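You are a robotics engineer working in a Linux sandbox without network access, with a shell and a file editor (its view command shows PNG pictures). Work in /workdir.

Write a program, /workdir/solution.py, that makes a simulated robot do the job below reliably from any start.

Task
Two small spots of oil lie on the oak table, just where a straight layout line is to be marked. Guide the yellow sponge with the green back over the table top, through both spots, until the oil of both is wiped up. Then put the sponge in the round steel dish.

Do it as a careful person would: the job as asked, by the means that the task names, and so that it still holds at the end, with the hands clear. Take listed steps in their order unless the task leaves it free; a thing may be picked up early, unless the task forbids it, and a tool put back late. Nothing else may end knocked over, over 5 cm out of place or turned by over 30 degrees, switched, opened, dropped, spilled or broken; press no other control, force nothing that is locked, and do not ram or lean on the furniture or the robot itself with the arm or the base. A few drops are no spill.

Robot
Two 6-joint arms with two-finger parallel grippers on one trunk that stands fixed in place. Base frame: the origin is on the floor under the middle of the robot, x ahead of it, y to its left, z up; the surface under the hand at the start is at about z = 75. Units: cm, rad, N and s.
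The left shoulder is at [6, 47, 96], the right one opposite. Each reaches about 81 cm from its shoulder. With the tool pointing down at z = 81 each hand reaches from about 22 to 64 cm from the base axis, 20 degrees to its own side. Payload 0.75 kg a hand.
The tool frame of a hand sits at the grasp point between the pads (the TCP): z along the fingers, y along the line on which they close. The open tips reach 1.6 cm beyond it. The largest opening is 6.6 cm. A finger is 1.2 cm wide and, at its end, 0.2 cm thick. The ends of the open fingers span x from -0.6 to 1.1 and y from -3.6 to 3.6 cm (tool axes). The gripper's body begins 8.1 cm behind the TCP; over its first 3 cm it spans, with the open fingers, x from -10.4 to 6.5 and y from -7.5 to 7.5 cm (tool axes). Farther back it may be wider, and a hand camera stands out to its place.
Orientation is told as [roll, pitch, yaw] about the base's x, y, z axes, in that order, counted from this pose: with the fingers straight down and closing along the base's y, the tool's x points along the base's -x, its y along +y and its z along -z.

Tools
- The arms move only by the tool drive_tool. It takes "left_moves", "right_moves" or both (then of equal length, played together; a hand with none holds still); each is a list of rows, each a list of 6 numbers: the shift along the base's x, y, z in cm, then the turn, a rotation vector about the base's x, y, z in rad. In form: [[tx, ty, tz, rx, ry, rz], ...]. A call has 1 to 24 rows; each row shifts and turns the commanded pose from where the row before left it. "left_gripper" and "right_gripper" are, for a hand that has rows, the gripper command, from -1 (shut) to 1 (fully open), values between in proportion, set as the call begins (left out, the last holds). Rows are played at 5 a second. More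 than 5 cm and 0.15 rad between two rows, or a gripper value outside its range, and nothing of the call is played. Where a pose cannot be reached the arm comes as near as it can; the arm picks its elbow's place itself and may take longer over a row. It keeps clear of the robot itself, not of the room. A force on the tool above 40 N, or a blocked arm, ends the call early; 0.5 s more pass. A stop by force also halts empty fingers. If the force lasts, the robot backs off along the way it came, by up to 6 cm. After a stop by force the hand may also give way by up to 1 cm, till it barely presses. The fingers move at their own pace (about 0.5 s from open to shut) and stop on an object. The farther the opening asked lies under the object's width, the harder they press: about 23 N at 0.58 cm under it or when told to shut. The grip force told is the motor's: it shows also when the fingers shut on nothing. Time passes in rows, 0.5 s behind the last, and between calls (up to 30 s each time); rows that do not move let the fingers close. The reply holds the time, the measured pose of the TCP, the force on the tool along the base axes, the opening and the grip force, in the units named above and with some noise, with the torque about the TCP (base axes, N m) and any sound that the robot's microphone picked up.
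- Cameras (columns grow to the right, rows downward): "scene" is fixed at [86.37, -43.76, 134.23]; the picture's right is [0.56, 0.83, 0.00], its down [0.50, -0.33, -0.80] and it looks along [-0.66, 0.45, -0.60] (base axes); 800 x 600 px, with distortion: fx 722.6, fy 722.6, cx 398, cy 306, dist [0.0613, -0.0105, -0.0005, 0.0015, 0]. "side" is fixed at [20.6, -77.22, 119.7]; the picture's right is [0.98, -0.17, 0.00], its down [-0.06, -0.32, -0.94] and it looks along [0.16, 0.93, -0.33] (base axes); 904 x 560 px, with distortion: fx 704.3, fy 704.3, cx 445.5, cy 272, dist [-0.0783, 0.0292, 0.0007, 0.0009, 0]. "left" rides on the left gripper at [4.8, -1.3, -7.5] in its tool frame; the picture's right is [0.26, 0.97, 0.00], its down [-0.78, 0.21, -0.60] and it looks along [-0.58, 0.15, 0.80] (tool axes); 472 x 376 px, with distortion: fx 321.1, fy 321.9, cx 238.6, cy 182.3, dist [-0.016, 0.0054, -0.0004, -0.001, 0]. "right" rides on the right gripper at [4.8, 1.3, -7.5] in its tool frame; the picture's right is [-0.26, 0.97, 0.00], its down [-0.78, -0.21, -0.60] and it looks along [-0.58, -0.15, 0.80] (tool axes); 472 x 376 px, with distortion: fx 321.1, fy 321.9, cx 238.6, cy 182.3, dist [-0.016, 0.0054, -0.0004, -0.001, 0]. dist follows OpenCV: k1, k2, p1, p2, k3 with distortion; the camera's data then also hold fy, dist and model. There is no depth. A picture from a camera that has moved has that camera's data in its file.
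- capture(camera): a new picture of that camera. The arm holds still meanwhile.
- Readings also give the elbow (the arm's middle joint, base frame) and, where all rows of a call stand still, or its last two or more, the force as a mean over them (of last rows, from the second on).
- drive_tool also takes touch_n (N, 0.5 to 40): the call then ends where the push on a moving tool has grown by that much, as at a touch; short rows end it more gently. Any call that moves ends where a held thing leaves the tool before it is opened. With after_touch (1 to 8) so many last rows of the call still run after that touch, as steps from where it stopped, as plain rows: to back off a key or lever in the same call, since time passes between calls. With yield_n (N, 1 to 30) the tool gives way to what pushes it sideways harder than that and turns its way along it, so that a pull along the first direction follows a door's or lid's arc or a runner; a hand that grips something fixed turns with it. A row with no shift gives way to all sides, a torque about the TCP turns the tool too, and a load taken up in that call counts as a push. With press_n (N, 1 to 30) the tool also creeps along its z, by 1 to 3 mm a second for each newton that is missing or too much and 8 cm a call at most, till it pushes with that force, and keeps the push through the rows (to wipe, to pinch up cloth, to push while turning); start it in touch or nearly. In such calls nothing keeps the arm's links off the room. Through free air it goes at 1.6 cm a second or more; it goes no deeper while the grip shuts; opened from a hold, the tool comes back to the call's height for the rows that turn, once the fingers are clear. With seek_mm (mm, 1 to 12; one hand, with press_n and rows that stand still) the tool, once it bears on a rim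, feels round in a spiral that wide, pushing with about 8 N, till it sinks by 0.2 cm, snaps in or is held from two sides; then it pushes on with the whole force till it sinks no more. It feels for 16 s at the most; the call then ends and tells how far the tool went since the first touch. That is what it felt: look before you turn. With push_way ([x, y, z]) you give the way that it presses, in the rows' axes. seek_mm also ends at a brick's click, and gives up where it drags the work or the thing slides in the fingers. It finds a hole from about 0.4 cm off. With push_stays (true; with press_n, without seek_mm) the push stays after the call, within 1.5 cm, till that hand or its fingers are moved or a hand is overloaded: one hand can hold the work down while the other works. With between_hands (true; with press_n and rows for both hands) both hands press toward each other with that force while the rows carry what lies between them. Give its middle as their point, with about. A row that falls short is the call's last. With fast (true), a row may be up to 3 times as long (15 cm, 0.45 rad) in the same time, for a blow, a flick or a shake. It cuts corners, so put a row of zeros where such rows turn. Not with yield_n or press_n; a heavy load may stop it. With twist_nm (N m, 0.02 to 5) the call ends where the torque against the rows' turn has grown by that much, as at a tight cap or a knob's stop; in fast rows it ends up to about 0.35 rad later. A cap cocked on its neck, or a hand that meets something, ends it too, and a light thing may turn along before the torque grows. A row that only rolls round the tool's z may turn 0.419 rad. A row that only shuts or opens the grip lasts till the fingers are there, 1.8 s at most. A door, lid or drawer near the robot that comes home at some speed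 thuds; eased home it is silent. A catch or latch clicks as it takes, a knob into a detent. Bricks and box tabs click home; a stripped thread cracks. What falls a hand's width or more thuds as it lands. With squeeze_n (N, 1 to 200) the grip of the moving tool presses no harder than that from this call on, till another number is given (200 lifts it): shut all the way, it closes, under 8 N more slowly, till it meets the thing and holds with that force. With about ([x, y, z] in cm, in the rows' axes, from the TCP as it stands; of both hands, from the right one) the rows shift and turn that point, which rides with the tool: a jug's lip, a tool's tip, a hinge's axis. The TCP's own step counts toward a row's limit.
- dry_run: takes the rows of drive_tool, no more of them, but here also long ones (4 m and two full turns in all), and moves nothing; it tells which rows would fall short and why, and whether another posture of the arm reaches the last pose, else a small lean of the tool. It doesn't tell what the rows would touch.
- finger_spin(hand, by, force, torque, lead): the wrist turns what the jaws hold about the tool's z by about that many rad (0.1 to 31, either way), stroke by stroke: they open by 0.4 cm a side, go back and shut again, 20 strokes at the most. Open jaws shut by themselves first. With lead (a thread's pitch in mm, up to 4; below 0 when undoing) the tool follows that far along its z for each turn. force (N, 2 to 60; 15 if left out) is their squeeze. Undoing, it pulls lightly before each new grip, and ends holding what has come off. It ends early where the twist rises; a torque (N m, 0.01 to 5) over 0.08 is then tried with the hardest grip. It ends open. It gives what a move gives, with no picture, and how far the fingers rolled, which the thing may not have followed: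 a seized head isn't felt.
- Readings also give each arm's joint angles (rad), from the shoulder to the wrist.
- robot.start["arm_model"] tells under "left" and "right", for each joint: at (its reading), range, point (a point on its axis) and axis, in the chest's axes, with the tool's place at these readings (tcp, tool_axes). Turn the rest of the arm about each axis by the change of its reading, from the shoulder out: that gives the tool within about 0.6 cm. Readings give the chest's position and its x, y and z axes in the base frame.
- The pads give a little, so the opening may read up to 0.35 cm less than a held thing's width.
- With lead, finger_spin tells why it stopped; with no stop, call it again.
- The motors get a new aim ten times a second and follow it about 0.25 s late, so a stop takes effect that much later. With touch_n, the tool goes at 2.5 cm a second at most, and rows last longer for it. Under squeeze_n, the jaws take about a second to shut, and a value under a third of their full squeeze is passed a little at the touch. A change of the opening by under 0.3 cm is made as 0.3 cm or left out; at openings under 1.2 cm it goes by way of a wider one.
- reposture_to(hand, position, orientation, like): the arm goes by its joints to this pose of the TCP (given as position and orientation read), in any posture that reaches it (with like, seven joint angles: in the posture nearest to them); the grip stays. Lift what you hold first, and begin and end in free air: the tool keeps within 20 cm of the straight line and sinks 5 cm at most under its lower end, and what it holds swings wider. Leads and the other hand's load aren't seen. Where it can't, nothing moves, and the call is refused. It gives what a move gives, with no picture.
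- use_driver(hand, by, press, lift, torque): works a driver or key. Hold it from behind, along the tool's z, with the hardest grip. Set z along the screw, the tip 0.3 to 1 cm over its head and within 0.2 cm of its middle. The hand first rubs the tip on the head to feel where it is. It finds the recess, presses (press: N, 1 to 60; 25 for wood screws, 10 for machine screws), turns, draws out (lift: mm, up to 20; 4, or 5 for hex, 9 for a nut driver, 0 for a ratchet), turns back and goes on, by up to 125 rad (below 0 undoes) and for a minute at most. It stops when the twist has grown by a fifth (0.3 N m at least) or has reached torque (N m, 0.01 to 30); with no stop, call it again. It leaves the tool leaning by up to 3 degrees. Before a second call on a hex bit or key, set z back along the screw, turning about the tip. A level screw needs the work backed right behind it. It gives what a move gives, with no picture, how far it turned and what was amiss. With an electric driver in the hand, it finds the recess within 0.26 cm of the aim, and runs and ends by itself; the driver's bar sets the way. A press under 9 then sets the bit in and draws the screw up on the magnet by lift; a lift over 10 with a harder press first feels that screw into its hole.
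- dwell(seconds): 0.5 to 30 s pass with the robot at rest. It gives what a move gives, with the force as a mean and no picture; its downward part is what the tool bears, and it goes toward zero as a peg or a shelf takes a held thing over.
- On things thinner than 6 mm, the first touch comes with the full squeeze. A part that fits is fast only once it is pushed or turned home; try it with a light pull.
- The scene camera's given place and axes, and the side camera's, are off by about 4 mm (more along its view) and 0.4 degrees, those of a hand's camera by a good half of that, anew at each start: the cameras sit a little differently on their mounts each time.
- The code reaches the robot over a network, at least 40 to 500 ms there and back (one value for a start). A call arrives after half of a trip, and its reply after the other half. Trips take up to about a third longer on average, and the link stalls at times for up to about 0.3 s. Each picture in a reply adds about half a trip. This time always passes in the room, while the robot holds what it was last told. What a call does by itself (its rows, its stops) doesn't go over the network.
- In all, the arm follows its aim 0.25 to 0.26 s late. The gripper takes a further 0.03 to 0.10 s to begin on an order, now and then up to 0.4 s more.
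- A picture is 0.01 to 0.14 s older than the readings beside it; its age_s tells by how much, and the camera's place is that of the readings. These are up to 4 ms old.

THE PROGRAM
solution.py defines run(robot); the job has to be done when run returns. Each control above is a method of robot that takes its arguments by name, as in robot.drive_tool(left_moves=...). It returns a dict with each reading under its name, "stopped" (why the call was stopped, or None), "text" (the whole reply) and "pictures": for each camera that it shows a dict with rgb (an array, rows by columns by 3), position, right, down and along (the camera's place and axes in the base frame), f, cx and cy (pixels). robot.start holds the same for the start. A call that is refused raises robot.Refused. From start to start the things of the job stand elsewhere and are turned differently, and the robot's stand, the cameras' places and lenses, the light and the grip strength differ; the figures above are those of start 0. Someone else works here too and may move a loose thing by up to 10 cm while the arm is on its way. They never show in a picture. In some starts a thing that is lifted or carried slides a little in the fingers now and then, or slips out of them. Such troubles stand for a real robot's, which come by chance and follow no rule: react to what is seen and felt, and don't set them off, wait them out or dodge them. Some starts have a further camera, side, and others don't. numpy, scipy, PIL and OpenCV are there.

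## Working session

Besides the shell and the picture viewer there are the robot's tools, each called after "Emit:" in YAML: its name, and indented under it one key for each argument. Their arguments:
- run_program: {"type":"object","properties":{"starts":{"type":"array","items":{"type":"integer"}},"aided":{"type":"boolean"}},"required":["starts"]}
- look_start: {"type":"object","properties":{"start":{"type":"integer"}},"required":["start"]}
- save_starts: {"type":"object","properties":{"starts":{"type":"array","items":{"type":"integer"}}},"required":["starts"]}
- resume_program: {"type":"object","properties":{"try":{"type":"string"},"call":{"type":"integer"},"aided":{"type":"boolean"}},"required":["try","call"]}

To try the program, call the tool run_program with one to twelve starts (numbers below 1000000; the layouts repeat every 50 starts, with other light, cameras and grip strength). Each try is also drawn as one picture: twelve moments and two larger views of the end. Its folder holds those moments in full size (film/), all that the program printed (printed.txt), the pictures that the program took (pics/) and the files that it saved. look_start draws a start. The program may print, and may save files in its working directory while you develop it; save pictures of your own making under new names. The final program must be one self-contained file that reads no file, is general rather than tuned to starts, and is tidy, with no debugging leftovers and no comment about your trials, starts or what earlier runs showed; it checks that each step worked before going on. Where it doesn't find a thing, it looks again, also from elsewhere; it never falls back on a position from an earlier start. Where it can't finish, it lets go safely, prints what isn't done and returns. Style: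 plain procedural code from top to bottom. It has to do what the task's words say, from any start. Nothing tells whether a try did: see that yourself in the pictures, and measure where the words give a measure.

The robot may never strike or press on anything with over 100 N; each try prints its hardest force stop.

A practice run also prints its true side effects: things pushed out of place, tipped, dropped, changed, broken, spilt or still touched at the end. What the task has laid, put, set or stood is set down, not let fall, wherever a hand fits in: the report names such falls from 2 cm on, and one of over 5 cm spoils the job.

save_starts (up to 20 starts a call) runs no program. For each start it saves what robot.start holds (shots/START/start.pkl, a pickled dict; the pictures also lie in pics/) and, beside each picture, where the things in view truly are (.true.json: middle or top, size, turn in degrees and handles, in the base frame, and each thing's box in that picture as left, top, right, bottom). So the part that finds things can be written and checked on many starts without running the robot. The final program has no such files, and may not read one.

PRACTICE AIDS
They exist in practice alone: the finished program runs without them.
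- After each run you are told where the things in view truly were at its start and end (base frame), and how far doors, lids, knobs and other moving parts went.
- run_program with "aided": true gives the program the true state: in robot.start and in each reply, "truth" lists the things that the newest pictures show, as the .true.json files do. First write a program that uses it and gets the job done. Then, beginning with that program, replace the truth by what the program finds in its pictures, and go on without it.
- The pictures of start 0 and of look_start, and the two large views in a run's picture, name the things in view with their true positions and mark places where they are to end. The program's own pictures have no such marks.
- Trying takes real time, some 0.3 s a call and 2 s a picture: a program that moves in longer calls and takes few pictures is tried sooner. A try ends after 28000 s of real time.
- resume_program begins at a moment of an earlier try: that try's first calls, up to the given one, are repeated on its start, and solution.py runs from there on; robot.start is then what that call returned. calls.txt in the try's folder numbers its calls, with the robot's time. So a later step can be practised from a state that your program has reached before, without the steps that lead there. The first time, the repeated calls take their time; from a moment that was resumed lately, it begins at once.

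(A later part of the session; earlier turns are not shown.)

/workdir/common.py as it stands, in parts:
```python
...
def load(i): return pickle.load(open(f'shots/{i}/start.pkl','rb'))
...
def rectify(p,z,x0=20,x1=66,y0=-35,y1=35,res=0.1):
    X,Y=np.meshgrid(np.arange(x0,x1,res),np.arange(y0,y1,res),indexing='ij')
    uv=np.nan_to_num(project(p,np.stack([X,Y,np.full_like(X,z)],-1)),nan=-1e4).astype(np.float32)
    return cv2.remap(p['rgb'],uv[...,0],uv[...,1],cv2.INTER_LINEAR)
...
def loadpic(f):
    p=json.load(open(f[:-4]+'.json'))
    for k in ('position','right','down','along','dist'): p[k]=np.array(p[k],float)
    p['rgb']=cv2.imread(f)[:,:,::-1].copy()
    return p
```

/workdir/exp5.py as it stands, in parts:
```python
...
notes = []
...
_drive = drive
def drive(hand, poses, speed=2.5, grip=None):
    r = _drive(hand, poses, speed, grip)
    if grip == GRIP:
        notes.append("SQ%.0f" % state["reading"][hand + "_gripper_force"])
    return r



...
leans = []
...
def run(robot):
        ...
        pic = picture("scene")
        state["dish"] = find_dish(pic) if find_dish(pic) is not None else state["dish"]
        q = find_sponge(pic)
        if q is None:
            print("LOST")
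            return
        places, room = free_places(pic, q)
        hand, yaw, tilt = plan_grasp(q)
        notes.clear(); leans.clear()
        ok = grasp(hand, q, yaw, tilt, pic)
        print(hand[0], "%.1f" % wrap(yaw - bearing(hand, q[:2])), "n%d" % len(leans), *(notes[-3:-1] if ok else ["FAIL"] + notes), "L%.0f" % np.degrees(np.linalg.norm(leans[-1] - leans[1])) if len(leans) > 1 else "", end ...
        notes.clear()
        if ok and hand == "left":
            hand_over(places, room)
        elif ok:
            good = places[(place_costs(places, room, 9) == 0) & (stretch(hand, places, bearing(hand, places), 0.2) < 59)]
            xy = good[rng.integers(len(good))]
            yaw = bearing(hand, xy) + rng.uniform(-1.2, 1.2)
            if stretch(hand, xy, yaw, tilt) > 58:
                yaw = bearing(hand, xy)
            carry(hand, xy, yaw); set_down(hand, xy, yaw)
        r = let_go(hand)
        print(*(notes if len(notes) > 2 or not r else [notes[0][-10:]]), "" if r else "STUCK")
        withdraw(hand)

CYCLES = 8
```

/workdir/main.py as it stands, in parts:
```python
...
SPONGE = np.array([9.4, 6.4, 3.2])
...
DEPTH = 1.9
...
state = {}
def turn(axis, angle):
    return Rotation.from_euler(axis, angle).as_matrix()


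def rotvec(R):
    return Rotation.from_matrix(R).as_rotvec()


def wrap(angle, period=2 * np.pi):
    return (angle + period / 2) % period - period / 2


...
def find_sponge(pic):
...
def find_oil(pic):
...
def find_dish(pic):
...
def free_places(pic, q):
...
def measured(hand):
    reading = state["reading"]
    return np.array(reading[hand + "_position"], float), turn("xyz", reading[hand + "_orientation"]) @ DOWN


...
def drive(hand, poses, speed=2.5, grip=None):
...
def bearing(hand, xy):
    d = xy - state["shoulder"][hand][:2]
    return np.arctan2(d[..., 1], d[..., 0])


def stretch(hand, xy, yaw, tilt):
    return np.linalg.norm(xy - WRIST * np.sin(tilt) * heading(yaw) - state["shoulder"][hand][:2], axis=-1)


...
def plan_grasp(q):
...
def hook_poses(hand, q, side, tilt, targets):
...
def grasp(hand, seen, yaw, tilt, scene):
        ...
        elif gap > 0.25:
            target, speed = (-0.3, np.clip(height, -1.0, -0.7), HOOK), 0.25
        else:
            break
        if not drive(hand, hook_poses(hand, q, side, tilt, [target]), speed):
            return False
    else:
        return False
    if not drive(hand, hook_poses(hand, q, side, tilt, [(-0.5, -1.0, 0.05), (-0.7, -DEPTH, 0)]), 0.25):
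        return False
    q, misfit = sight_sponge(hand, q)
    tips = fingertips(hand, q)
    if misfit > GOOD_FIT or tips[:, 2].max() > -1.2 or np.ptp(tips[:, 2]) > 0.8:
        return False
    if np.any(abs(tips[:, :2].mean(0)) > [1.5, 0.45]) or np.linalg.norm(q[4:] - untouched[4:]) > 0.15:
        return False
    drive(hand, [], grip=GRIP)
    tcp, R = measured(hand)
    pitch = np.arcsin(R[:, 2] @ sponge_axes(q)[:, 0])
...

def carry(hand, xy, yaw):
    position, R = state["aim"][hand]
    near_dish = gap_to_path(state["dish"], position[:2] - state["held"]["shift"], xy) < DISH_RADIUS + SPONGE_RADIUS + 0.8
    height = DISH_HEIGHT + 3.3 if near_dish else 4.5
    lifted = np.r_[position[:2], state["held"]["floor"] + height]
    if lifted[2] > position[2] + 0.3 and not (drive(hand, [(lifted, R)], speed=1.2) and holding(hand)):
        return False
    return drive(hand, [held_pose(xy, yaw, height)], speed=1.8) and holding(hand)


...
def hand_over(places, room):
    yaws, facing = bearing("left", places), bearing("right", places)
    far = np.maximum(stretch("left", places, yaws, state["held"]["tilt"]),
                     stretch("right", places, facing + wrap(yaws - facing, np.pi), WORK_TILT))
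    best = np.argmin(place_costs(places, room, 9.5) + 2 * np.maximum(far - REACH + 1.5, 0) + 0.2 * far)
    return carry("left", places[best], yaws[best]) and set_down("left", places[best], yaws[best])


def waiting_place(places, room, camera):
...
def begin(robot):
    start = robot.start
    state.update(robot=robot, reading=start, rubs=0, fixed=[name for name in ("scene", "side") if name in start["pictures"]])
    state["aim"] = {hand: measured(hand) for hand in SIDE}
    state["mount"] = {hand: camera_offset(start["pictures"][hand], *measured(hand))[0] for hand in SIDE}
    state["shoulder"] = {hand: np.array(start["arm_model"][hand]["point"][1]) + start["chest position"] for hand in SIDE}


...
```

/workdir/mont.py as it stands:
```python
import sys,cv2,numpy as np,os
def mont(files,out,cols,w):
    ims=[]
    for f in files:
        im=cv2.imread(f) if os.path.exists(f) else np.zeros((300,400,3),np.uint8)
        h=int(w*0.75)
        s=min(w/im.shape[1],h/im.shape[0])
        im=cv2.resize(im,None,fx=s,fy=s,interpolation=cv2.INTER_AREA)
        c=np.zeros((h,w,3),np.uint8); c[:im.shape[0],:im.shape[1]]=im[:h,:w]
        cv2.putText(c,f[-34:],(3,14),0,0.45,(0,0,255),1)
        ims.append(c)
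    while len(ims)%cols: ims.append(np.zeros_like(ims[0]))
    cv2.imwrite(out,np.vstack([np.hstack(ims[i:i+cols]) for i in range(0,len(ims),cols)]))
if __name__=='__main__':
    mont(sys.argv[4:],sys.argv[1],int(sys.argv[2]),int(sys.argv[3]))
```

Emit:
run_program:
  starts: [14,15,22,23]
  aided: true

```text
start 14: the program ran to its end; ended at 205 s after 152 calls; force stops 0; side effects: none; picture: runs/021_start14/film.png
truly, at the start (base frame, cm): sponge middle [32.7, 12.4, 76.6]; parts dish top [51.2, -3.1, 76.4], turned 85.0 degrees; steel parts dish middle [51.2, -3.1, 77.1], turned 85.0 degrees; hex key middle [49.5, 29.0, 75.2], turned -86.0 degrees
truly, at the end (base frame, cm): sponge middle [35.8, -31.1, 76.6]; parts dish top [51.2, -3.1, 76.4], turned 85.0 degrees; blue practice cube middle [49.3, 43.5, 76.8], turned -90.0 degrees; red practice cube middle [49.3, 47.3, 76.8], turned -92.0 degrees; green practice cube middle [49.3, 39.7, 76.8], turned -88.0 degrees; cube tray middle [51.2, 43.5, 75.8], turned -90.0 degrees; black practice cube middle [53.1, 43.5, 76.8], turned -89.0 degrees; yellow practice cube middle [53.1, 47.3, 76.8], turned -91.0 degrees; thumb screw middle [52.5, 54.8, 76.4], turned -90.0 degrees; hex key middle [49.5, 29.0, 75.2], turned -86.0 degrees; thumb screw middle [52.5, 58.4, 76.4], turned -90.0 degrees; thumb screw middle [52.5, 62.0, 76.4], turned -90.0 degrees; yellow box stop release knob middle [68.5, 44.7, 87.4], turned to -0.0 degrees (shut 0.0, open 40.0); yellow box stop button middle [68.5, 44.7, 86.2], slid to -0.0 (shut 0.0, open 0.5); turntable disc middle [44.5, -71.0, 82.2], turned to 0.0 degrees (shut 0.0, open 360.0); yellow stop box middle [68.5, 45.4, 82.3], turned -90.0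 degrees
truly, parts that move: yellow box stop release knob turns from 0 (shut) to 40 (open) degrees: -0 at the start, -0 to -0 on the way, -0 at the end; yellow box stop button slides from 0 (shut) to 5 (open) mm: -0 at the start, -0 to -0 on the way, -0 at the end; turntable disc turns from 0 (shut) to 360 (open) degrees: 0 at the start, 0 to 0 on the way, 0 at the end
l -1.3 n5 [-0.2 0.0 -1.0/0.7] [-0.5 0.1 -2.2/-2.2] L0 | -1.7/-1.6] 
r 0.9 n5 [0.5 0.1 0.7/-1.2] [0.4 -0.1 -2.0/-1.9] L1 | -2.0/-1.7] 
r -0.8 n5 [0.1 -0.1 -1.1/0.8] [0.3 0.1 -2.0/-2.2] L1 | -1.4/-1.4] 
r -0.2 n5 [0.6 -0.0 -0.6/1.1] [0.1 0.1 -2.2/-1.9] L2 | -1.8/-1.6] 
r -0.5 n5 FAIL [-0.5 0.2 5.3/7.3] [-0.0 -1.5 1.0/2.7] [0.4 -0.9 -0.5/1.2] [0.2 0.0 -0.7/1.1] [-0.0 0.0 -1.8/-1.0] L1 | -1.8/-1.0] 
r -0.4 n0 FAIL  | [-2.5 -0.0 -0.4/0.4 m0.9] [-2.2 -0.5 2.9/3.6 m1.0] SQ0 
r -0.4 n0 FAIL  | [-2.1 0.1 -1.6/-0.9 m0.6] [-1.9 -0.4 2.0/2.6 m0.6] SQ0 
r -0.4 n0 FAIL  | [-1.9 -0.1 -1.9/-1.2 m0.4] [-1.7 -0.3 1.8/2.4 m0.4] SQ0

start 15: the program ran to its end; ended at 283 s after 191 calls; force stops 0; side effects: none; picture: runs/021_start15/film.png
truly, at the start (base frame, cm): sponge middle [44.5, 8.8, 76.6]; parts dish top [52.0, -15.0, 76.4], turned -90.0 degrees; hex key middle [49.5, 19.0, 75.2], turned -86.0 degrees; green practice cube middle [49.3, 29.7, 76.8], turned -88.0 degrees; steel parts dish middle [52.0, -15.0, 77.1], turned -90.0 degrees; blue practice cube middle [49.3, 33.5, 76.8], turned -90.0 degrees; cube tray middle [51.2, 33.5, 75.8], turned -90.0 degrees; black practice cube middle [53.1, 33.5, 76.8], turned -89.0 degrees; red practice cube middle [49.3, 37.3, 76.8], turned -92.0 degrees; yellow practice cube middle [53.1, 37.3, 76.8], turned -91.0 degrees
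truly, at the end (base frame, cm): sponge middle [44.4, -33.7, 76.6]; parts dish top [52.0, -15.0, 76.4], turned -90.0 degrees; red practice cube middle [49.3, 37.3, 76.8], turned -92.0 degrees; blue practice cube middle [49.3, 33.5, 76.8], turned -90.0 degrees; green practice cube middle [49.3, 29.7, 76.8], turned -88.0 degrees; thumb screw middle [52.5, 44.8, 76.4], turned -90.0 degrees; yellow practice cube middle [53.1, 37.3, 76.8], turned -91.0 degrees; thumb screw middle [52.5, 48.4, 76.4], turned -90.0 degrees; cube tray middle [51.2, 33.5, 75.8], turned -90.0 degrees; black practice cube middle [53.1, 33.5, 76.8], turned -89.0 degrees; thumb screw middle [52.5, 52.0, 76.4], turned -90.0 degrees; hex key middle [49.5, 19.0, 75.2], turned -86.0 degrees; yellow box stop release knob middle [68.5, 34.7, 87.4], turned to -0.0 degrees (shut 0.0, open 40.0); yellow box stop button middle [68.5, 34.7, 86.2], slid to -0.0 (shut 0.0, open 0.5); steel parts dish middle [52.0, -15.0, 77.1], turned -90.0 degrees; yellow stop box middle [68.5, 35.4, 82.3], turned -90.0 degrees
truly, parts that move: yellow box stop release knob turns from 0 (shut) to 40 (open) degrees: -0 at the start, -0 to -0 on the way, -0 at the end; yellow box stop button slides from 0 (shut) to 5 (open) mm: -0 at the start, -0 to -0 on the way, -0 at the end
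l 0.5 n5 [-0.2 0.0 0.8/-1.0] [-0.2 -0.1 -2.1/-2.1] L0 | -1.5/-1.5] 
r 1.1 n5 [0.3 0.1 0.6/-1.1] [0.2 -0.0 -1.7/-1.8] L0 | [0.2 0.1 -0.4/-0.5] [0.3 -0.0 -0.4/1.4] SQ0 
r 1.1 n6 [0.1 0.2 0.9/-1.0] [0.0 0.0 -2.0/-1.8] L1 | [0.0 0.0 -0.9/-1.5] [-0.6 0.1 1.4/-0.1] SQ0 
r -0.4 n5 FAIL [-0.4 0.4 4.1/5.5] [0.9 0.1 1.9/3.8] [0.2 -0.6 -0.8/1.0] [-0.1 -0.1 -0.9/0.8] [0.6 -0.3 -3.3/-0.9] L22 | -3.4/-0.8] 
r -0.5 n5 FAIL [-0.2 0.5 4.2/5.5] [0.6 -0.2 2.0/3.9] [0.4 -0.5 -0.7/1.0] [0.3 -0.1 -0.8/1.0] [0.5 -0.4 -3.4/-1.0] L20 | -3.4/-1.0] 
r -0.5 n5 FAIL [-0.5 0.5 4.5/6.0] [0.8 -0.1 1.6/3.5] [0.6 -0.5 -0.7/1.1] [0.1 -0.1 -0.8/0.9] [1.0 -0.3 -2.8/-0.8 m0.1] L17 | -0.7 m0.1] 
r -0.5 n4 FAIL [-0.5 0.3 4.3/6.0] [0.7 -0.4 2.0/3.8] [0.5 -0.2 -0.7/1.2] [0.3 -0.5 -3.9/-1.1] L26 | -3.9/-1.1] 
r -0.5 n5 FAIL [-0.6 0.2 4.4/6.0] [1.0 -0.3 1.9/3.7] [0.6 -0.4 -0.7/1.1] [0.3 -0.0 -0.8/0.9] [0.6 -0.3 -3.0/-0.9] L18 | -3.1/-0.8]

start 22: the program ran to its end; ended at 151 s after 114 calls; force stops 0; side effects: none; picture: runs/021_start22/film.png
truly, at the start (base frame, cm): sponge middle [36.0, 15.8, 76.6]; parts dish top [52.0, -5.0, 76.4], turned -90.0 degrees; hex key middle [49.5, 29.0, 75.2], turned -86.0 degrees; steel parts dish middle [52.0, -5.0, 77.1], turned -90.0 degrees; green practice cube middle [49.3, 39.7, 76.8], turned -88.0 degrees; blue practice cube middle [49.3, 43.5, 76.8], turned -90.0 degrees
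truly, at the end (base frame, cm): sponge middle [35.3, -30.2, 76.6]; parts dish top [52.0, -5.0, 76.4], turned -90.0 degrees; turntable power switch middle [30.2, -60.0, 82.3], turned to 0.0 degrees (shut 0.0, open 60.0); blue practice cube middle [49.3, 43.5, 76.8], turned -90.0 degrees; red practice cube middle [49.3, 47.3, 76.8], turned -92.0 degrees; green practice cube middle [49.3, 39.7, 76.8], turned -88.0 degrees; turntable mode switch middle [30.2, -65.5, 82.3], turned to 0.0 degrees (shut 0.0, open 60.0); cube tray middle [51.2, 43.5, 75.8], turned -90.0 degrees; black practice cube middle [53.1, 43.5, 76.8], turned -89.0 degrees; hex key middle [49.5, 29.0, 75.2], turned -86.0 degrees; turntable speed switch middle [30.2, -71.0, 82.3], turned to 0.0 degrees (shut 0.0, open 60.0); turntable disc middle [44.5, -71.0, 82.2], turned to 0.0 degrees (shut 0.0, open 360.0); turntable reset button middle [30.2, -76.5, 81.7], slid to -0.0 (shut 0.0, open 0.3)
truly, parts that move: turntable power switch turns from 0 (shut) to 60 (open) degrees: 0 at the start, 0 to 0 on the way, 0 at the end; turntable mode switch turns from 0 (shut) to 60 (open) degrees: 0 at the start, 0 to 0 on the way, 0 at the end; turntable speed switch turns from 0 (shut) to 60 (open) degrees: 0 at the start, 0 to 0 on the way, 0 at the end; turntable disc turns from 0 (shut) to 360 (open) degrees: 0 at the start, 0 to 0 on the way, 0 at the end; turntable reset button slides from 0 (shut) to 3 (open) mm: -0 at the start, -0 to -0 on the way, -0 at the end; turntable start button slides from 0 (shut) to 3 (open) mm: -0 at the start, -0 to -0 on the way, -0 at the end; yellow box stop release knob turns from 0 (shut) to 40 (open) degrees: -0 at the start, -0 to -0 on the way, -0 at the end; yellow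 box stop button slides from 0 (shut) to 5 (open) mm: -0 at the start, -0 to -0 on the way, -0 at the end
l 1.2 n5 [0.0 0.1 0.8/-0.9] [-0.1 -0.1 -2.0/-2.1] L1 | -1.8/-1.9] 
r 1.0 n5 [0.2 0.1 0.5/-1.2] [0.3 0.0 -2.2/-2.2] L1 | -1.6/-1.5] 
r 0.5 n5 FAIL [0.5 0.3 6.3/4.5] [0.9 1.1 3.5/1.8] [0.5 0.8 1.1/-0.6] [0.0 0.2 0.7/-1.1] [-0.2 0.1 -0.9/-2.7] L5 | -0.9/-2.7] 
r 0.5 n0 FAIL  | [0.3 1.1 -2.2/-0.2 m1.0] [-1.0 1.0 1.0/2.9 m0.9] SQ0 
r 0.5 n0 FAIL  | [0.3 0.9 -2.1/-0.4 m0.9] [0.1 0.8 1.3/2.8 m0.9] SQ0 
r 0.5 n0 FAIL  | [0.2 0.8 -2.1/-0.5 m0.9] [-0.8 0.7 0.7/2.3 m0.9] SQ0 
r 0.5 n0 FAIL  | [0.3 0.7 -2.1/-0.5 m0.9] [0.2 0.7 1.1/2.6 m0.9] SQ0 
r 0.5 n0 FAIL  | [0.3 0.8 -2.1/-0.5 m0.9] [0.1 0.7 1.2/2.5 m1.0] SQ0

start 23: the program ran to its end; ended at 264 s after 189 calls; force stops 0; side effects: none; picture: runs/021_start23/film.png
truly, at the start (base frame, cm): sponge middle [42.8, 6.9, 76.6]; parts dish top [52.0, -10.0, 76.4], turned -90.0 degrees; hex key middle [49.5, 24.0, 75.2], turned -86.0 degrees; steel parts dish middle [52.0, -10.0, 77.1], turned -90.0 degrees; green practice cube middle [49.3, 34.7, 76.8], turned -88.0 degrees; blue practice cube middle [49.3, 38.5, 76.8], turned -90.0 degrees; black practice cube middle [53.1, 38.5, 76.8], turned -89.0 degrees; cube tray middle [51.2, 38.5, 75.8], turned -90.0 degrees; red practice cube middle [49.3, 42.3, 76.8], turned -92.0 degrees
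truly, at the end (base frame, cm): sponge middle [41.8, -28.3, 76.6]; parts dish top [52.0, -10.0, 76.4], turned -90.0 degrees; turntable power switch middle [30.2, -65.0, 82.3], turned to 0.0 degrees (shut 0.0, open 60.0); red practice cube middle [49.3, 42.3, 76.8], turned -92.0 degrees; blue practice cube middle [49.3, 38.5, 76.8], turned -90.0 degrees; green practice cube middle [49.3, 34.7, 76.8], turned -88.0 degrees; yellow practice cube middle [53.1, 42.3, 76.8], turned -91.0 degrees; cube tray middle [51.2, 38.5, 75.8], turned -90.0 degrees; black practice cube middle [53.1, 38.5, 76.8], turned -89.0 degrees; thumb screw middle [52.5, 49.8, 76.4], turned -90.0 degrees; thumb screw middle [52.5, 53.4, 76.4], turned -90.0 degrees; thumb screw middle [52.5, 57.0, 76.4], turned -90.0 degrees; hex key middle [49.5, 24.0, 75.2], turned -86.0 degrees; turntable disc middle [44.5, -76.0, 82.2], turned to 0.0 degrees (shut 0.0, open 360.0); yellow box stop release knob middle [68.5, 39.7, 87.4], turned to -0.0 degrees (shut 0.0, open 40.0); yellow box stop button middle [68.5, 39.7, 86.2], slid to -0.0 (shut 0.0, open 0.5)
truly, parts that move: yellow box stop release knob turns from 0 (shut) to 40 (open) degrees: -0 at the start, -0 to -0 on the way, -0 at the end; yellow box stop button slides from 0 (shut) to 5 (open) mm: -0 at the start, -0 to -0 on the way, -0 at the end; turntable power switch turns from 0 (shut) to 60 (open) degrees: 0 at the start, 0 to 0 on the way, 0 at the end; turntable disc turns from 0 (shut) to 360 (open) degrees: 0 at the start, 0 to 0 on the way, 0 at the end
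l 0.3 n5 [-0.2 0.0 0.8/-1.0] [-0.4 -0.1 -2.3/-2.3] L1 | [-0.3 -0.1 -1.5/-1.6] [-1.7 -0.0 -0.4/-0.2] SQ0 
r 1.2 n5 [0.3 0.2 0.4/-1.3] [0.4 -0.1 -1.5/-1.5] L1 | -0.7/-1.1] 
r -0.0 n5 [0.6 0.0 -0.7/1.0] [-0.0 0.1 -2.4/-2.4] L1 | -1.2/-1.1] 
r 0.4 n5 FAIL [-0.5 -0.8 6.6/4.8] [1.2 0.3 3.9/2.0] [0.6 0.5 1.3/-0.6] [-0.2 0.1 0.5/-1.1] [0.2 0.3 -1.1/-3.0 m0.2] L18 | -3.1 m0.2] 
r 0.4 n5 FAIL [-0.5 -0.6 6.5/4.8] [1.0 0.3 3.9/2.0] [0.6 0.5 1.3/-0.6] [-0.1 0.2 0.5/-1.2] [0.2 0.4 -1.0/-3.0 m0.2] L19 | -3.0 m0.2] 
r 0.5 n6 FAIL [-0.5 -0.7 6.5/4.9] [1.0 0.3 3.8/1.9] [0.5 0.7 1.1/-0.7] [0.0 0.3 0.6/-1.1] [0.1 0.1 0.8/-1.0] [0.7 0.4 -0.9/-3.3 m0.2] L22 | -3.3 m0.2] 
r 0.5 n5 FAIL [-0.4 -0.6 6.5/4.9] [0.8 0.3 3.8/1.9] [0.5 0.7 1.2/-0.6] [0.2 0.1 0.7/-1.0] [0.5 0.3 -1.0/-3.2 m0.2] L21 | -3.3 m0.2] 
r 0.5 n5 FAIL [-0.5 -0.6 6.5/4.9] [1.0 0.2 3.9/2.0] [0.5 0.8 1.2/-0.6] [-0.1 0.2 0.5/-1.2] [0.7 0.1 -0.9/-2.8] L17 | -2.8 m0.1]
```

```bash
cd /workdir && cat common.py | head -40; ls runs/021_start22/pics | grep png | tail -22 | tr '\n' ' '; tail -32 runs/021_start22/calls.txt | tr '\n' ';'; python3 mont.py view/m.png 4 450 $(ls runs/021_start22/pics/*.png | tail -7 | head -4) $(ls runs/021_start14/pics/*.png | tail -7 | head -4)
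```

```text
import pickle,json,glob,os,numpy as np,cv2
def load(i): return pickle.load(open(f'shots/{i}/start.pkl','rb'))
def truth(i):
    th={}
    for f in glob.glob(f'shots/{i}/pics/*.true.json'):
        for t in json.load(open(f))['things']: th[t['name']]=t
    return th
def project(p,P):
    P=np.asarray(P,float)-p['position']
    x=P@p['right'];y=P@p['down'];z=P@p['along']
    z=np.where(z>1e-3,z,np.nan)
    x=x/z;y=y/z
    k1,k2,p1,p2,k3=p.get('dist',np.zeros(5))
    r2=x*x+y*y; g=1+r2*(k1+r2*(k2+r2*k3))
    xd=x*g+2*p1*x*y+p2*(r2+2*x*x); yd=y*g+p1*(r2+2*y*y)+2*p2*x*y
    return np.stack([p['f']*xd+p['cx'],p.get('fy',p['f'])*yd+p['cy']],-1)
def rectify(p,z,x0=20,x1=66,y0=-35,y1=35,res=0.1):
    X,Y=np.meshgrid(np.arange(x0,x1,res),np.arange(y0,y1,res),indexing='ij')
    uv=np.nan_to_num(project(p,np.stack([X,Y,np.full_like(X,z)],-1)),nan=-1e4).astype(np.float32)
    return cv2.remap(p['rgb'],uv[...,0],uv[...,1],cv2.INTER_LINEAR)
from scipy.spatial.transform import Rotation as Rot
R0=np.diag([-1.,1,-1])
np.set_printoptions(precision=3,suppress=True,linewidth=200)
def pose(r,h): return np.array(r[h+'_position']), Rot.from_euler('xyz',r[h+'_orientation']).as_matrix()@R0
def rays(p,uv):
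    K=np.array([[p['f'],0,p['cx']],[0,p.get('fy',p['f']),p['cy']],[0,0,1.]])
    n=cv2.undistortPoints(np.asarray(uv,float).reshape(-1,1,2),K,np.asarray(p['dist'],float)).reshape(-1,2)
    d=n[:,:1]*p['right']+n[:,1:]*p['down']+p['along']
    return d/np.linalg.norm(d,axis=1,keepdims=True)
def loadpic(f):
    p=json.load(open(f[:-4]+'.json'))
    for k in ('position','right','down','along','dist'): p[k]=np.array(p[k],float)
    p['rgb']=cv2.imread(f)[:,:,::-1].copy()
    return p
072_right.png 074_right.png 076_right.png 079_right.png 081_right.png 084_right.png 087_right.png 091_scene.png 094_right.png 096_right.png 100_scene.png 103_right.png 105_right.png 109_scene.png 112_right.png 114_right.png 118_scene.png 121_right.png 123_right.png 127_scene.png 130_right.png 132_right.png 83 117.2 s capture;84 118.5 s drive_tool;85 119.9 s drive_tool;86 120.0 s capture;87 122.4 s drive_tool;88 122.5 s capture;89 124.4 s drive_tool;90 125.6 s drive_tool;91 125.7 s capture;92 126.9 s drive_tool;93 128.4 s drive_tool;94 128.5 s capture;95 130.8 s drive_tool;96 130.9 s capture;97 132.9 s drive_tool;98 133.9 s drive_tool;99 134.0 s capture;100 135.3 s drive_tool;101 136.7 s drive_tool;102 136.8 s capture;103 139.1 s drive_tool;104 139.2 s capture;105 141.1 s drive_tool;106 142.3 s drive_tool;107 142.4 s capture;108 143.6 s drive_tool;109 145.1 s drive_tool;110 145.2 s capture;111 147.5 s drive_tool;112 147.7 s capture;113 149.5 s drive_tool;114 150.6 s drive_tool;
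```

View /workdir/view/m.png

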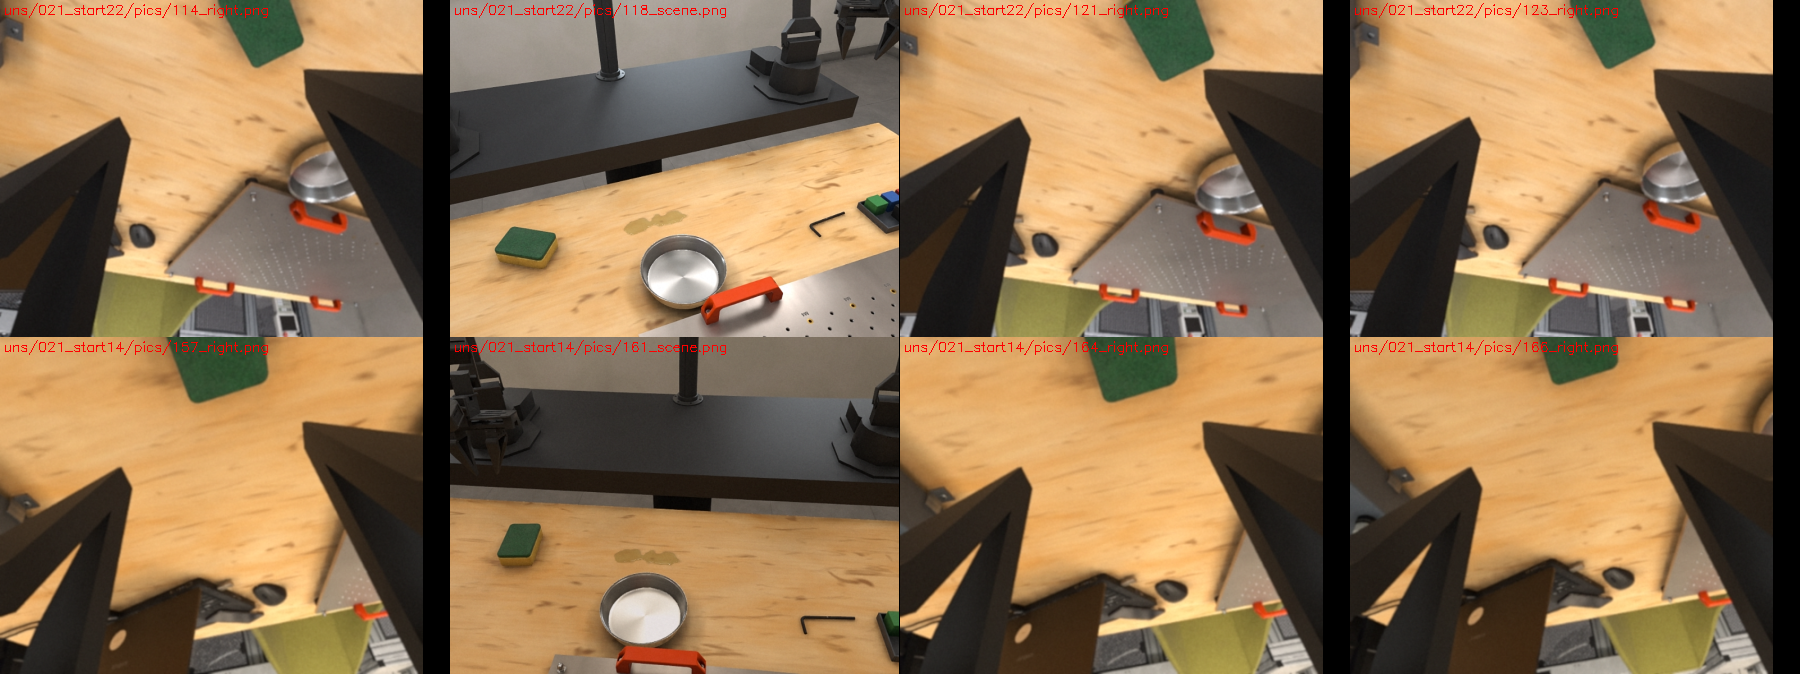

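```bash
cd /workdir && cat > oilfilm.py <<'EOF'
import sys, glob, numpy as np, cv2
from common import loadpic, rectify
import main as M
rows = []
for run in sys.argv[1:]:
    files = sorted(glob.glob(f"runs/{run}/pics/*_scene.png"))
    c = M.find_oil(loadpic(files[0])).mean(0)
    pick = [files[i] for i in np.unique(np.linspace(0, len(files) - 1, 9).astype(int))]
    tiles = []
    for f in pick:
        a = rectify(loadpic(f), 75, c[0] - 9, c[0] + 9, c[1] - 10, c[1] + 20, 0.15)[:120, :200, ::-1].copy()
        cv2.putText(a, run[-7:] + " " + f[-13:-10], (3, 12), 0, 0.4, (0, 0, 255), 1)
        tiles.append(a)
    while len(tiles) < 9: tiles.append(0 * tiles[0])
    rows.append(np.hstack(tiles))
cv2.imwrite("view/m.png", np.vstack(rows))
EOF
python3 oilfilm.py 021_start22 021_start14 020_start20 019_start15 020_start21 018_start15
```

```text
(no output)
```

View /workdir/view/m.png

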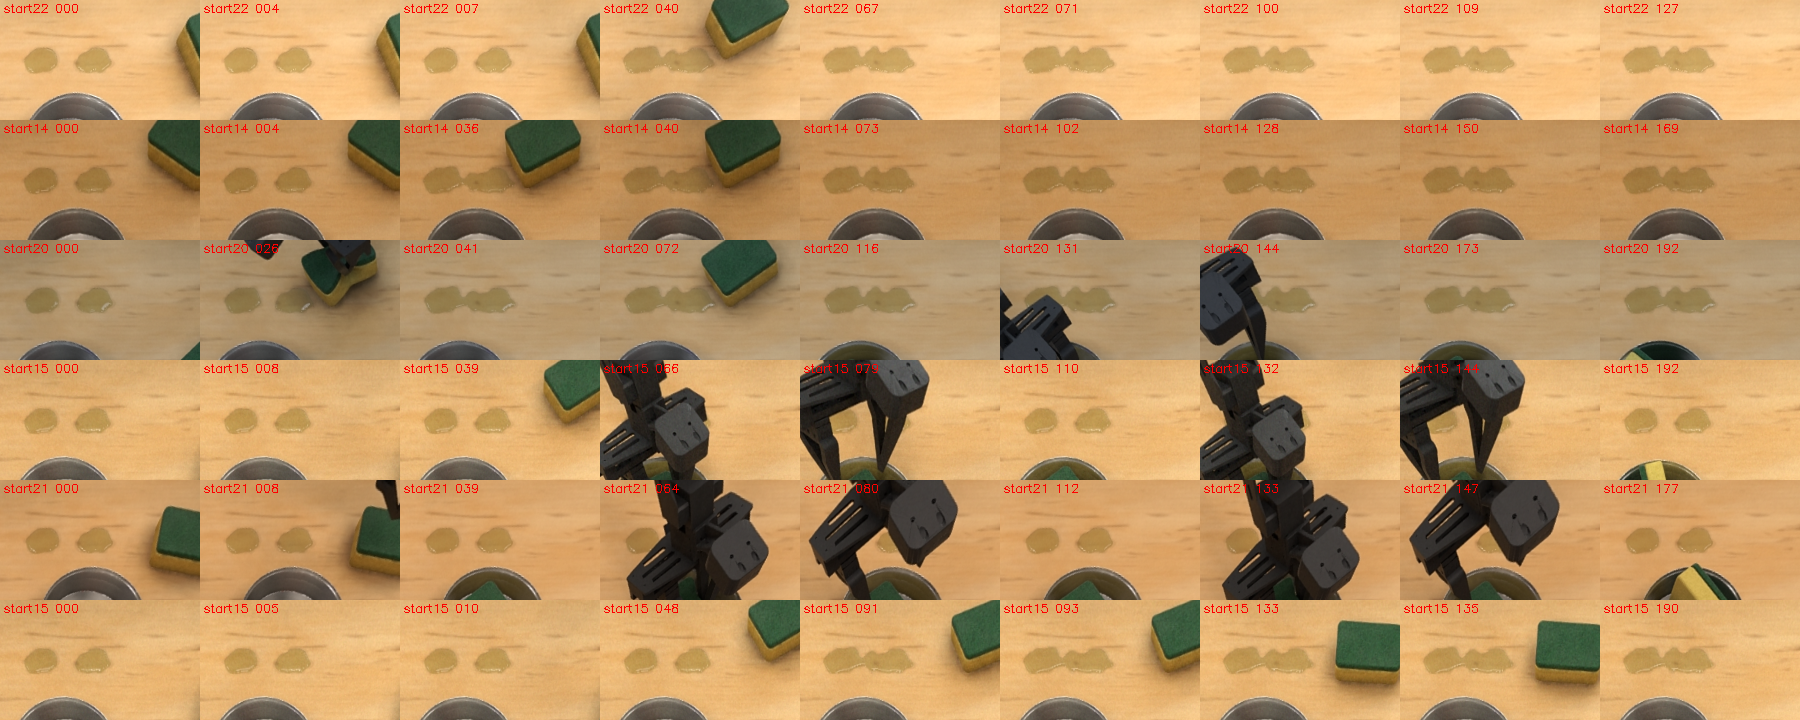

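```bash
cd /workdir && ls shots | tr '\n' ' '; cat > t_hand.py <<'EOF'
import sys, numpy as np, pickle, os
import main as M
from common import load
class Rb: pass
cache = pickle.load(open("hand.pkl", "rb")) if os.path.exists("hand.pkl") else {}
for i in range(40):
    if i not in cache:
        if not os.path.exists(f"shots/{i}"): continue
        r = Rb(); r.start = load(i); M.begin(r)
        pic = r.start["pictures"]["scene"]
        oil, dish = M.find_oil(pic), M.find_dish(pic)
        if oil is None or dish is None: continue
        M.state.update(oil=oil, dish=dish)
        q = M.find_sponge(pic)
        if q is None: continue
        cache[i] = dict(oil=oil, dish=dish, shoulder=M.state["shoulder"], q=q, pr=M.free_places(pic, q), cam=pic["position"])
    c = cache[i]; M.state.update(oil=c["oil"], dish=c["dish"], shoulder=c["shoulder"])
    hand, yaw, tilt = M.plan_grasp(c["q"])
    w = M.waiting_place(*c["pr"], c["cam"])
    out = "%2d %s t%.2f s%.0f wait %s d%.0f" % (i, hand[0], tilt, M.stretch(hand, c["q"][:2], yaw, tilt), w.round(0), np.linalg.norm(w - c["shoulder"]["right"][:2]))
    if hand == "left":
        M.state["held"] = {"tilt": tilt}
        got = []
        M.carry = lambda h, xy, yaw: got.append((xy, yaw))
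        M.hand_over(*c["pr"])
        xy, y = got[0]
        a = abs((c["oil"] - xy) @ M.turn("z", y)[:2, :2]) - M.SPONGE[:2] / 2 + 0.8
        gap = np.linalg.norm(np.maximum(a, 0), axis=1).min() - 0.8
        f = M.bearing("right", xy)
        out += " over %s oilgap %.1f L%.0f R%.0f dish %.0f" % (xy.round(0), gap, M.stretch("left", xy, y, tilt), M.stretch("right", xy, f + M.wrap(y - f, np.pi), M.WORK_TILT), np.linalg.norm(xy - c["dish"]))
    print(out)
pickle.dump(cache, open("hand.pkl", "wb"))
EOF
python3 t_hand.py
```

```text
0 1 10 11 12 13 14 15 16 17 18 19 2 20 21 22 23 24 25 26 27 28 29 3 30 31 32 33 34 35 36 37 38 39 4 5 6 7 8 9  0 l t0.00 s49 wait [35. 10.] d64 over [32.  5.] oilgap 5.2 L49 R55 dish 26
 1 l t0.00 s47 wait [ 42. -29.] d40 over [32.  5.] oilgap 4.8 L49 R55 dish 25
 2 l t0.00 s42 wait [ 52. -21.] d53 over [32.  6.] oilgap 4.2 L48 R55 dish 26
 3 l t0.00 s53 wait [ 32. -30.] d31 over [32.  5.] oilgap 5.0 L49 R55 dish 25
 4 r t0.40 s56 wait [36.  4.] d59
 5 l t0.00 s46 wait [32. 12.] d64 over [32.  6.] oilgap 4.6 L48 R55 dish 27
 6 l t0.35 s54 wait [34.  3.] d57 over [34. -2.] oilgap 4.4 L50 R50 dish 26
 7 l t0.35 s53 wait [32.  4.] d57 over [32. -1.] oilgap 4.3 L48 R49 dish 31
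 8 l t0.00 s40 wait [ 32. -26.] d33 over [32.  6.] oilgap 0.0 L48 R55 dish 19
 9 l t0.00 s50 wait [ 40. -29.] d38 over [32.  5.] oilgap 5.0 L49 R55 dish 26
10 l t0.00 s45 wait [ 34. -25.] d35 over [32.  6.] oilgap 1.5 L48 R55 dish 23
11 l t0.00 s47 wait [ 36. -26.] d36 over [32.  6.] oilgap 4.2 L48 R55 dish 25
12 l t0.35 s53 wait [ 49. -28.] d46 over [33.  2.] oilgap 4.4 L45 R52 dish 27
13 l t0.00 s52 wait [ 33. -25.] d35 over [32.  6.] oilgap 1.6 L48 R55 dish 23
14 l t0.00 s43 wait [ 35. -25.] d36 over [32.  6.] oilgap 0.9 L48 R55 dish 21
15 l t0.00 s54 wait [ 33. -35.] d30 over [32.  2.] oilgap 6.6 L52 R52 dish 26
16 l t0.35 s57 wait [ 32. -34.] d29 over [32. -2.] oilgap 5.4 L49 R48 dish 26
17 r t0.40 s57 wait [33. 12.] d64
18 l t0.35 s56 wait [ 32. -28.] d32 over [32.  2.] oilgap 4.8 L45 R52 dish 28
19 l t0.00 s54 wait [ 33. -28.] d33 over [33.  2.] oilgap 4.7 L52 R52 dish 29
20 l t0.00 s50 wait [ 36. -25.] d37 over [32.  6.] oilgap 1.2 L48 R55 dish 23
21 r t0.40 s55 wait [32.  9.] d62
22 l t0.00 s43 wait [ 33. -25.] d35 over [32.  6.] oilgap 1.5 L48 R55 dish 23
23 l t0.00 s55 wait [ 43. -29.] d41 over [32.  4.] oilgap 4.8 L50 R54 dish 25
24 l t0.00 s47 wait [ 32. -30.] d31 over [32.  5.] oilgap 4.8 L49 R54 dish 27
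25 l t0.00 s45 wait [ 42. -29.] d40 over [32.  4.] oilgap 4.3 L50 R54 dish 24
26 l t0.00 s47 wait [ 32. -24.] d34 over [32.  6.] oilgap 1.8 L48 R55 dish 24
27 l t0.00 s49 wait [ 44. -28.] d43 over [32.  2.] oilgap 6.3 L52 R52 dish 26
28 l t0.00 s53 wait [ 40. -35.] d36 over [32.  2.] oilgap 6.4 L52 R52 dish 26
29 r t0.40 s57 wait [33. 10.] d63
30 r t0.40 s54 wait [32.  5.] d58
31 l t0.00 s47 wait [ 36. -29.] d35 over [33.  2.] oilgap 4.6 L52 R52 dish 30
32 l t0.00 s56 wait [ 32. -27.] d32 over [33.  4.] oilgap 5.8 L50 R54 dish 32
33 l t0.00 s51 wait [ 38. -29.] d37 over [32.  5.] oilgap 4.3 L49 R55 dish 24
34 l t0.00 s43 wait [35. 10.] d64 over [32.  5.] oilgap 4.8 L49 R55 dish 28
35 l t0.00 s47 wait [ 32. -26.] d33 over [32.  6.] oilgap 1.7 L48 R55 dish 21
36 r t0.40 s56 wait [35. 10.] d64
37 r t0.40 s55 wait [ 32. -29.] d31
38 l t0.00 s40 wait [ 40. -28.] d39 over [32.  6.] oilgap 3.9 L48 R55 dish 22
39 r t0.40 s57 wait [33.  8.] d62
```

```bash
cd /workdir && python3 - <<'EOF'
m = open('/workdir/main.py').read()
old = '''    if not drive(hand, hook_poses(hand, q, side, tilt, [(-0.5, -1.0, 0.05), (-0.7, -DEPTH, 0)]), 0.25):
        return False
'''
assert old in m
m = m.replace(old, '''    if not drive(hand, hook_poses(hand, q, side, tilt, [(-VAR[1], -1.0, 0.05), (-VAR[1] - 0.1, -DEPTH, 0)]), VAR[0]):
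        return False
''')
s = open('/workdir/exp5.py').read()
s = s.replace("        notes.clear(); leans.clear()\n", "        notes.clear(); leans.clear()\n        VAR[:] = VARS[k % len(VARS)]\n        print(VAR, end=' ')\n")
s = s.replace('*(notes[-3:-1] if ok else ["FAIL"] + notes)', '*(notes[-2:-1] if ok else ["FAIL"] + notes[-2:])')
i, j = s.index("            good = places"), s.index("            carry(hand, xy, yaw)")
s = s[:i] + "            xy = np.array([42.0, -29.0]) if k < 6 else np.array([35.0, -30.0])\n            yaw = bearing(hand, xy) + OFF\n" + s[j:]
s = s.replace("    r = _drive(hand, poses, speed, grip)\n", "    want = poses[-1] if poses else None\n    r = _drive(hand, poses, speed, grip)\n    if not r and want:\n        notes.append('DRIVE %s %s %s' % (measured(hand)[0] - want[0], np.degrees(rotvec(measured(hand)[1] @ want[1].T)), state['reading']['stopped']))\n")
s = s.replace("    rng = ", "    OFF = 0.45 if robot.start['left_position'][1] * 100 % 2 < 1 else -0.45\n    rng = ")
s = s.replace("CYCLES = 8", "CYCLES = 9\nVAR = [0, 0]\nVARS = [(0.1, 0.5), (0.25, 1.1), (0.1, 1.0)]")
open('/workdir/solution.py', 'w').write(m + s)
EOF
```

```text
(no output)
```

Emit:
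run_program:
  starts: [15,23,21]

```text
start 15: the program ran to its end; ended at 131 s after 81 calls; force stops 0; side effects: sponge was laid on the spill, not wiped over it; picture: runs/022_start15/film.png
truly, at the start (base frame, cm): sponge middle [44.5, 8.8, 76.6]; parts dish top [52.0, -15.0, 76.4], turned -90.0 degrees; hex key middle [49.5, 19.0, 75.2], turned -86.0 degrees; green practice cube middle [49.3, 29.7, 76.8], turned -88.0 degrees; steel parts dish middle [52.0, -15.0, 77.1], turned -90.0 degrees; blue practice cube middle [49.3, 33.5, 76.8], turned -90.0 degrees; cube tray middle [51.2, 33.5, 75.8], turned -90.0 degrees; black practice cube middle [53.1, 33.5, 76.8], turned -89.0 degrees; red practice cube middle [49.3, 37.3, 76.8], turned -92.0 degrees; yellow practice cube middle [53.1, 37.3, 76.8], turned -91.0 degrees
truly, at the end (base frame, cm): sponge middle [42.8, -27.6, 78.3]; parts dish top [52.0, -15.0, 76.4], turned -90.0 degrees; red practice cube middle [49.3, 37.3, 76.8], turned -92.0 degrees; blue practice cube middle [49.3, 33.5, 76.8], turned -90.0 degrees; thumb screw middle [52.5, 44.8, 76.4], turned -90.0 degrees; green practice cube middle [49.3, 29.7, 76.8], turned -88.0 degrees; yellow practice cube middle [53.1, 37.3, 76.8], turned -91.0 degrees; thumb screw middle [52.5, 48.4, 76.4], turned -90.0 degrees; cube tray middle [51.2, 33.5, 75.8], turned -90.0 degrees; black practice cube middle [53.1, 33.5, 76.8], turned -89.0 degrees; thumb screw middle [52.5, 52.0, 76.4], turned -90.0 degrees; hex key middle [49.5, 19.0, 75.2], turned -86.0 degrees; yellow box stop release knob middle [68.5, 34.7, 87.4], turned to -0.0 degrees (shut 0.0, open 40.0); yellow box stop button middle [68.5, 34.7, 86.2],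 slid to -0.0 (shut 0.0, open 0.5); steel parts dish middle [52.0, -15.0, 77.1], turned -90.0 degrees; yellow stop box middle [68.5, 35.4, 82.3], turned -90.0 degrees
truly, parts that move: yellow box stop release knob turns from 0 (shut) to 40 (open) degrees: -0 at the start, -0 to -0 on the way, -0 at the end; yellow box stop button slides from 0 (shut) to 5 (open) mm: -0 at the start, -0 to -0 on the way, -0 at the end
[0.1, 0.5] l 0.5 n5 [-0.3 0.0 -2.2/-2.3] L0 | -1.5/-1.6] 
[0.25, 1.1] r 1.1 n5 [0.2 -0.0 -1.8/-1.8] L0 |  0.3/-0.4] 
[0.1, 1.0] r -0.5 n5 FAIL [0.5 -0.0 -0.9/0.9] [0.7 -0.4 -4.2/-1.1] L30 | [0.9 -0.4 -4.4/-1.1] [-1.2 0.8 3.8/3.1 m1.2] SQ0 
LOST

start 23: the program ran to its end; ended at 159 s after 105 calls; force stops 0; side effects: sponge was laid on the spill, not wiped over it; picture: runs/022_start23/film.png
truly, at the start (base frame, cm): sponge middle [42.8, 6.9, 76.6]; parts dish top [52.0, -10.0, 76.4], turned -90.0 degrees; hex key middle [49.5, 24.0, 75.2], turned -86.0 degrees; steel parts dish middle [52.0, -10.0, 77.1], turned -90.0 degrees; green practice cube middle [49.3, 34.7, 76.8], turned -88.0 degrees; blue practice cube middle [49.3, 38.5, 76.8], turned -90.0 degrees; black practice cube middle [53.1, 38.5, 76.8], turned -89.0 degrees; cube tray middle [51.2, 38.5, 75.8], turned -90.0 degrees; red practice cube middle [49.3, 42.3, 76.8], turned -92.0 degrees
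truly, at the end (base frame, cm): sponge middle [42.7, -27.9, 78.3]; parts dish top [52.0, -10.0, 76.4], turned -90.0 degrees; turntable power switch middle [30.2, -65.0, 82.3], turned to 0.0 degrees (shut 0.0, open 60.0); red practice cube middle [49.3, 42.3, 76.8], turned -92.0 degrees; blue practice cube middle [49.3, 38.5, 76.8], turned -90.0 degrees; green practice cube middle [49.3, 34.7, 76.8], turned -88.0 degrees; yellow practice cube middle [53.1, 42.3, 76.8], turned -91.0 degrees; cube tray middle [51.2, 38.5, 75.8], turned -90.0 degrees; black practice cube middle [53.1, 38.5, 76.8], turned -89.0 degrees; thumb screw middle [52.5, 49.8, 76.4], turned -90.0 degrees; thumb screw middle [52.5, 53.4, 76.4], turned -90.0 degrees; thumb screw middle [52.5, 57.0, 76.4], turned -90.0 degrees; hex key middle [49.5, 24.0, 75.2], turned -86.0 degrees; turntable disc middle [44.5, -76.0, 82.2], turned to 0.0 degrees (shut 0.0, open 360.0); yellow box stop release knob middle [68.5, 39.7, 87.4], turned to -0.0 degrees (shut 0.0, open 40.0); yellow box stop button middle [68.5, 39.7, 86.2], slid to -0.0 (shut 0.0, open 0.5)
truly, parts that move: yellow box stop release knob turns from 0 (shut) to 40 (open) degrees: -0 at the start, -0 to -0 on the way, -0 at the end; yellow box stop button slides from 0 (shut) to 5 (open) mm: -0 at the start, -0 to -0 on the way, -0 at the end; turntable power switch turns from 0 (shut) to 60 (open) degrees: 0 at the start, 0 to 0 on the way, 0 at the end; turntable disc turns from 0 (shut) to 360 (open) degrees: 0 at the start, 0 to 0 on the way, 0 at the end
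[0.1, 0.5] l 0.3 n5 [-0.3 -0.1 -2.2/-2.3] L1 | -1.4/-1.4] 
[0.25, 1.1] r 1.1 n5 [0.5 -0.0 -1.6/-1.6] L1 | [0.5 0.1 -0.6/-0.7] [0.4 -0.0 -0.2/1.5] SQ0 
[0.1, 1.0] r 0.4 n5 FAIL [-0.1 0.1 0.6/-1.1] [0.2 0.2 -1.1/-3.0 m0.2] L18 | -3.0 m0.2] 
[0.1, 0.5] r 0.5 n5 FAIL [0.1 0.2 0.7/-1.0] [0.2 0.0 -1.7/-4.6] L27 | [0.2 -0.1 -1.6/-4.6] [-0.7 -0.6 3.7/6.1 m1.4] SQ0 
LOST

start 21: the program ran to its end; ended at 141 s after 89 calls; force stops 0; side effects: sponge is still touched; sponge was laid on the spill, not wiped over it; picture: runs/022_start21/film.png
truly, at the start (base frame, cm): sponge middle [37.7, 7.1, 76.6]; parts dish top [50.8, -7.8, 76.4], turned 2.0 degrees; hex key middle [49.5, 24.0, 75.2], turned -86.0 degrees; steel parts dish middle [50.8, -7.8, 77.1], turned 2.0 degrees; green practice cube middle [49.3, 34.7, 76.8], turned -88.0 degrees; blue practice cube middle [49.3, 38.5, 76.8], turned -90.0 degrees; black practice cube middle [53.1, 38.5, 76.8], turned -89.0 degrees; cube tray middle [51.2, 38.5, 75.8], turned -90.0 degrees; red practice cube middle [49.3, 42.3, 76.8], turned -92.0 degrees
truly, at the end (base frame, cm): sponge middle [28.7, -42.6, 98.5]; parts dish top [50.8, -7.8, 76.4], turned 2.0 degrees; turntable power switch middle [30.2, -65.0, 82.3], turned to 0.0 degrees (shut 0.0, open 60.0); red practice cube middle [49.3, 42.3, 76.8], turned -92.0 degrees; blue practice cube middle [49.3, 38.5, 76.8], turned -90.0 degrees; turntable mode switch middle [30.2, -70.5, 82.3], turned to 0.0 degrees (shut 0.0, open 60.0); green practice cube middle [49.3, 34.7, 76.8], turned -88.0 degrees; yellow practice cube middle [53.1, 42.3, 76.8], turned -91.0 degrees; cube tray middle [51.2, 38.5, 75.8], turned -90.0 degrees;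 black practice cube middle [53.1, 38.5, 76.8], turned -89.0 degrees; thumb screw middle [52.5, 49.8, 76.4], turned -90.0 degrees; thumb screw middle [52.5, 53.4, 76.4], turned -90.0 degrees; thumb screw middle [52.5, 57.0, 76.4], turned -90.0 degrees; turntable speed switch middle [30.2, -76.0, 82.3], turned to 0.0 degrees (shut 0.0, open 60.0); hex key middle [49.5, 24.0, 75.2], turned -86.0 degrees; turntable disc middle [44.5, -76.0, 82.2], turned to 0.0 degrees (shut 0.0, open 360.0)
truly, parts that move: yellow box stop release knob turns from 0 (shut) to 40 (open) degrees: -0 at the start, -0 to -0 on the way, -0 at the end; turntable power switch turns from 0 (shut) to 60 (open) degrees: 0 at the start, 0 to 0 on the way, 0 at the end; turntable mode switch turns from 0 (shut) to 60 (open) degrees: 0 at the start, 0 to 0 on the way, 0 at the end; turntable speed switch turns from 0 (shut) to 60 (open) degrees: 0 at the start, 0 to 0 on the way, 0 at the end; turntable disc turns from 0 (shut) to 360 (open) degrees: 0 at the start, 0 to 0 on the way, 0 at the end; yellow box stop button slides from 0 (shut) to 5 (open) mm: -0 at the start, -0 to -0 on the way, -0 at the end
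[0.1, 0.5] r 0.3 n5 FAIL [0.6 0.0 1.2/-0.6] [0.9 -0.0 -1.2/-1.2] L0 | [0.9 -0.0 -1.1/-1.2] [-0.1 0.1 0.5/-0.2] SQ0 
[0.25, 1.1] r 0.3 n5 FAIL [0.6 0.0 1.3/-0.6] [0.9 -0.0 -1.2/-1.1] L0 | -1.2/-1.1] 
[0.1, 1.0] r 0.3 n5 FAIL [0.6 0.0 1.2/-0.6] [0.9 -0.0 -1.1/-1.1] L0 | -1.1/-1.1] 
[0.1, 0.5] r 0.2 n5 FAIL [0.6 0.0 1.3/-0.5] [0.9 -0.0 -1.1/-1.1] L0 | [0.9 -0.0 -1.1/-1.1] [0.4 -0.1 -0.5/1.6] SQ0 
LOST
```

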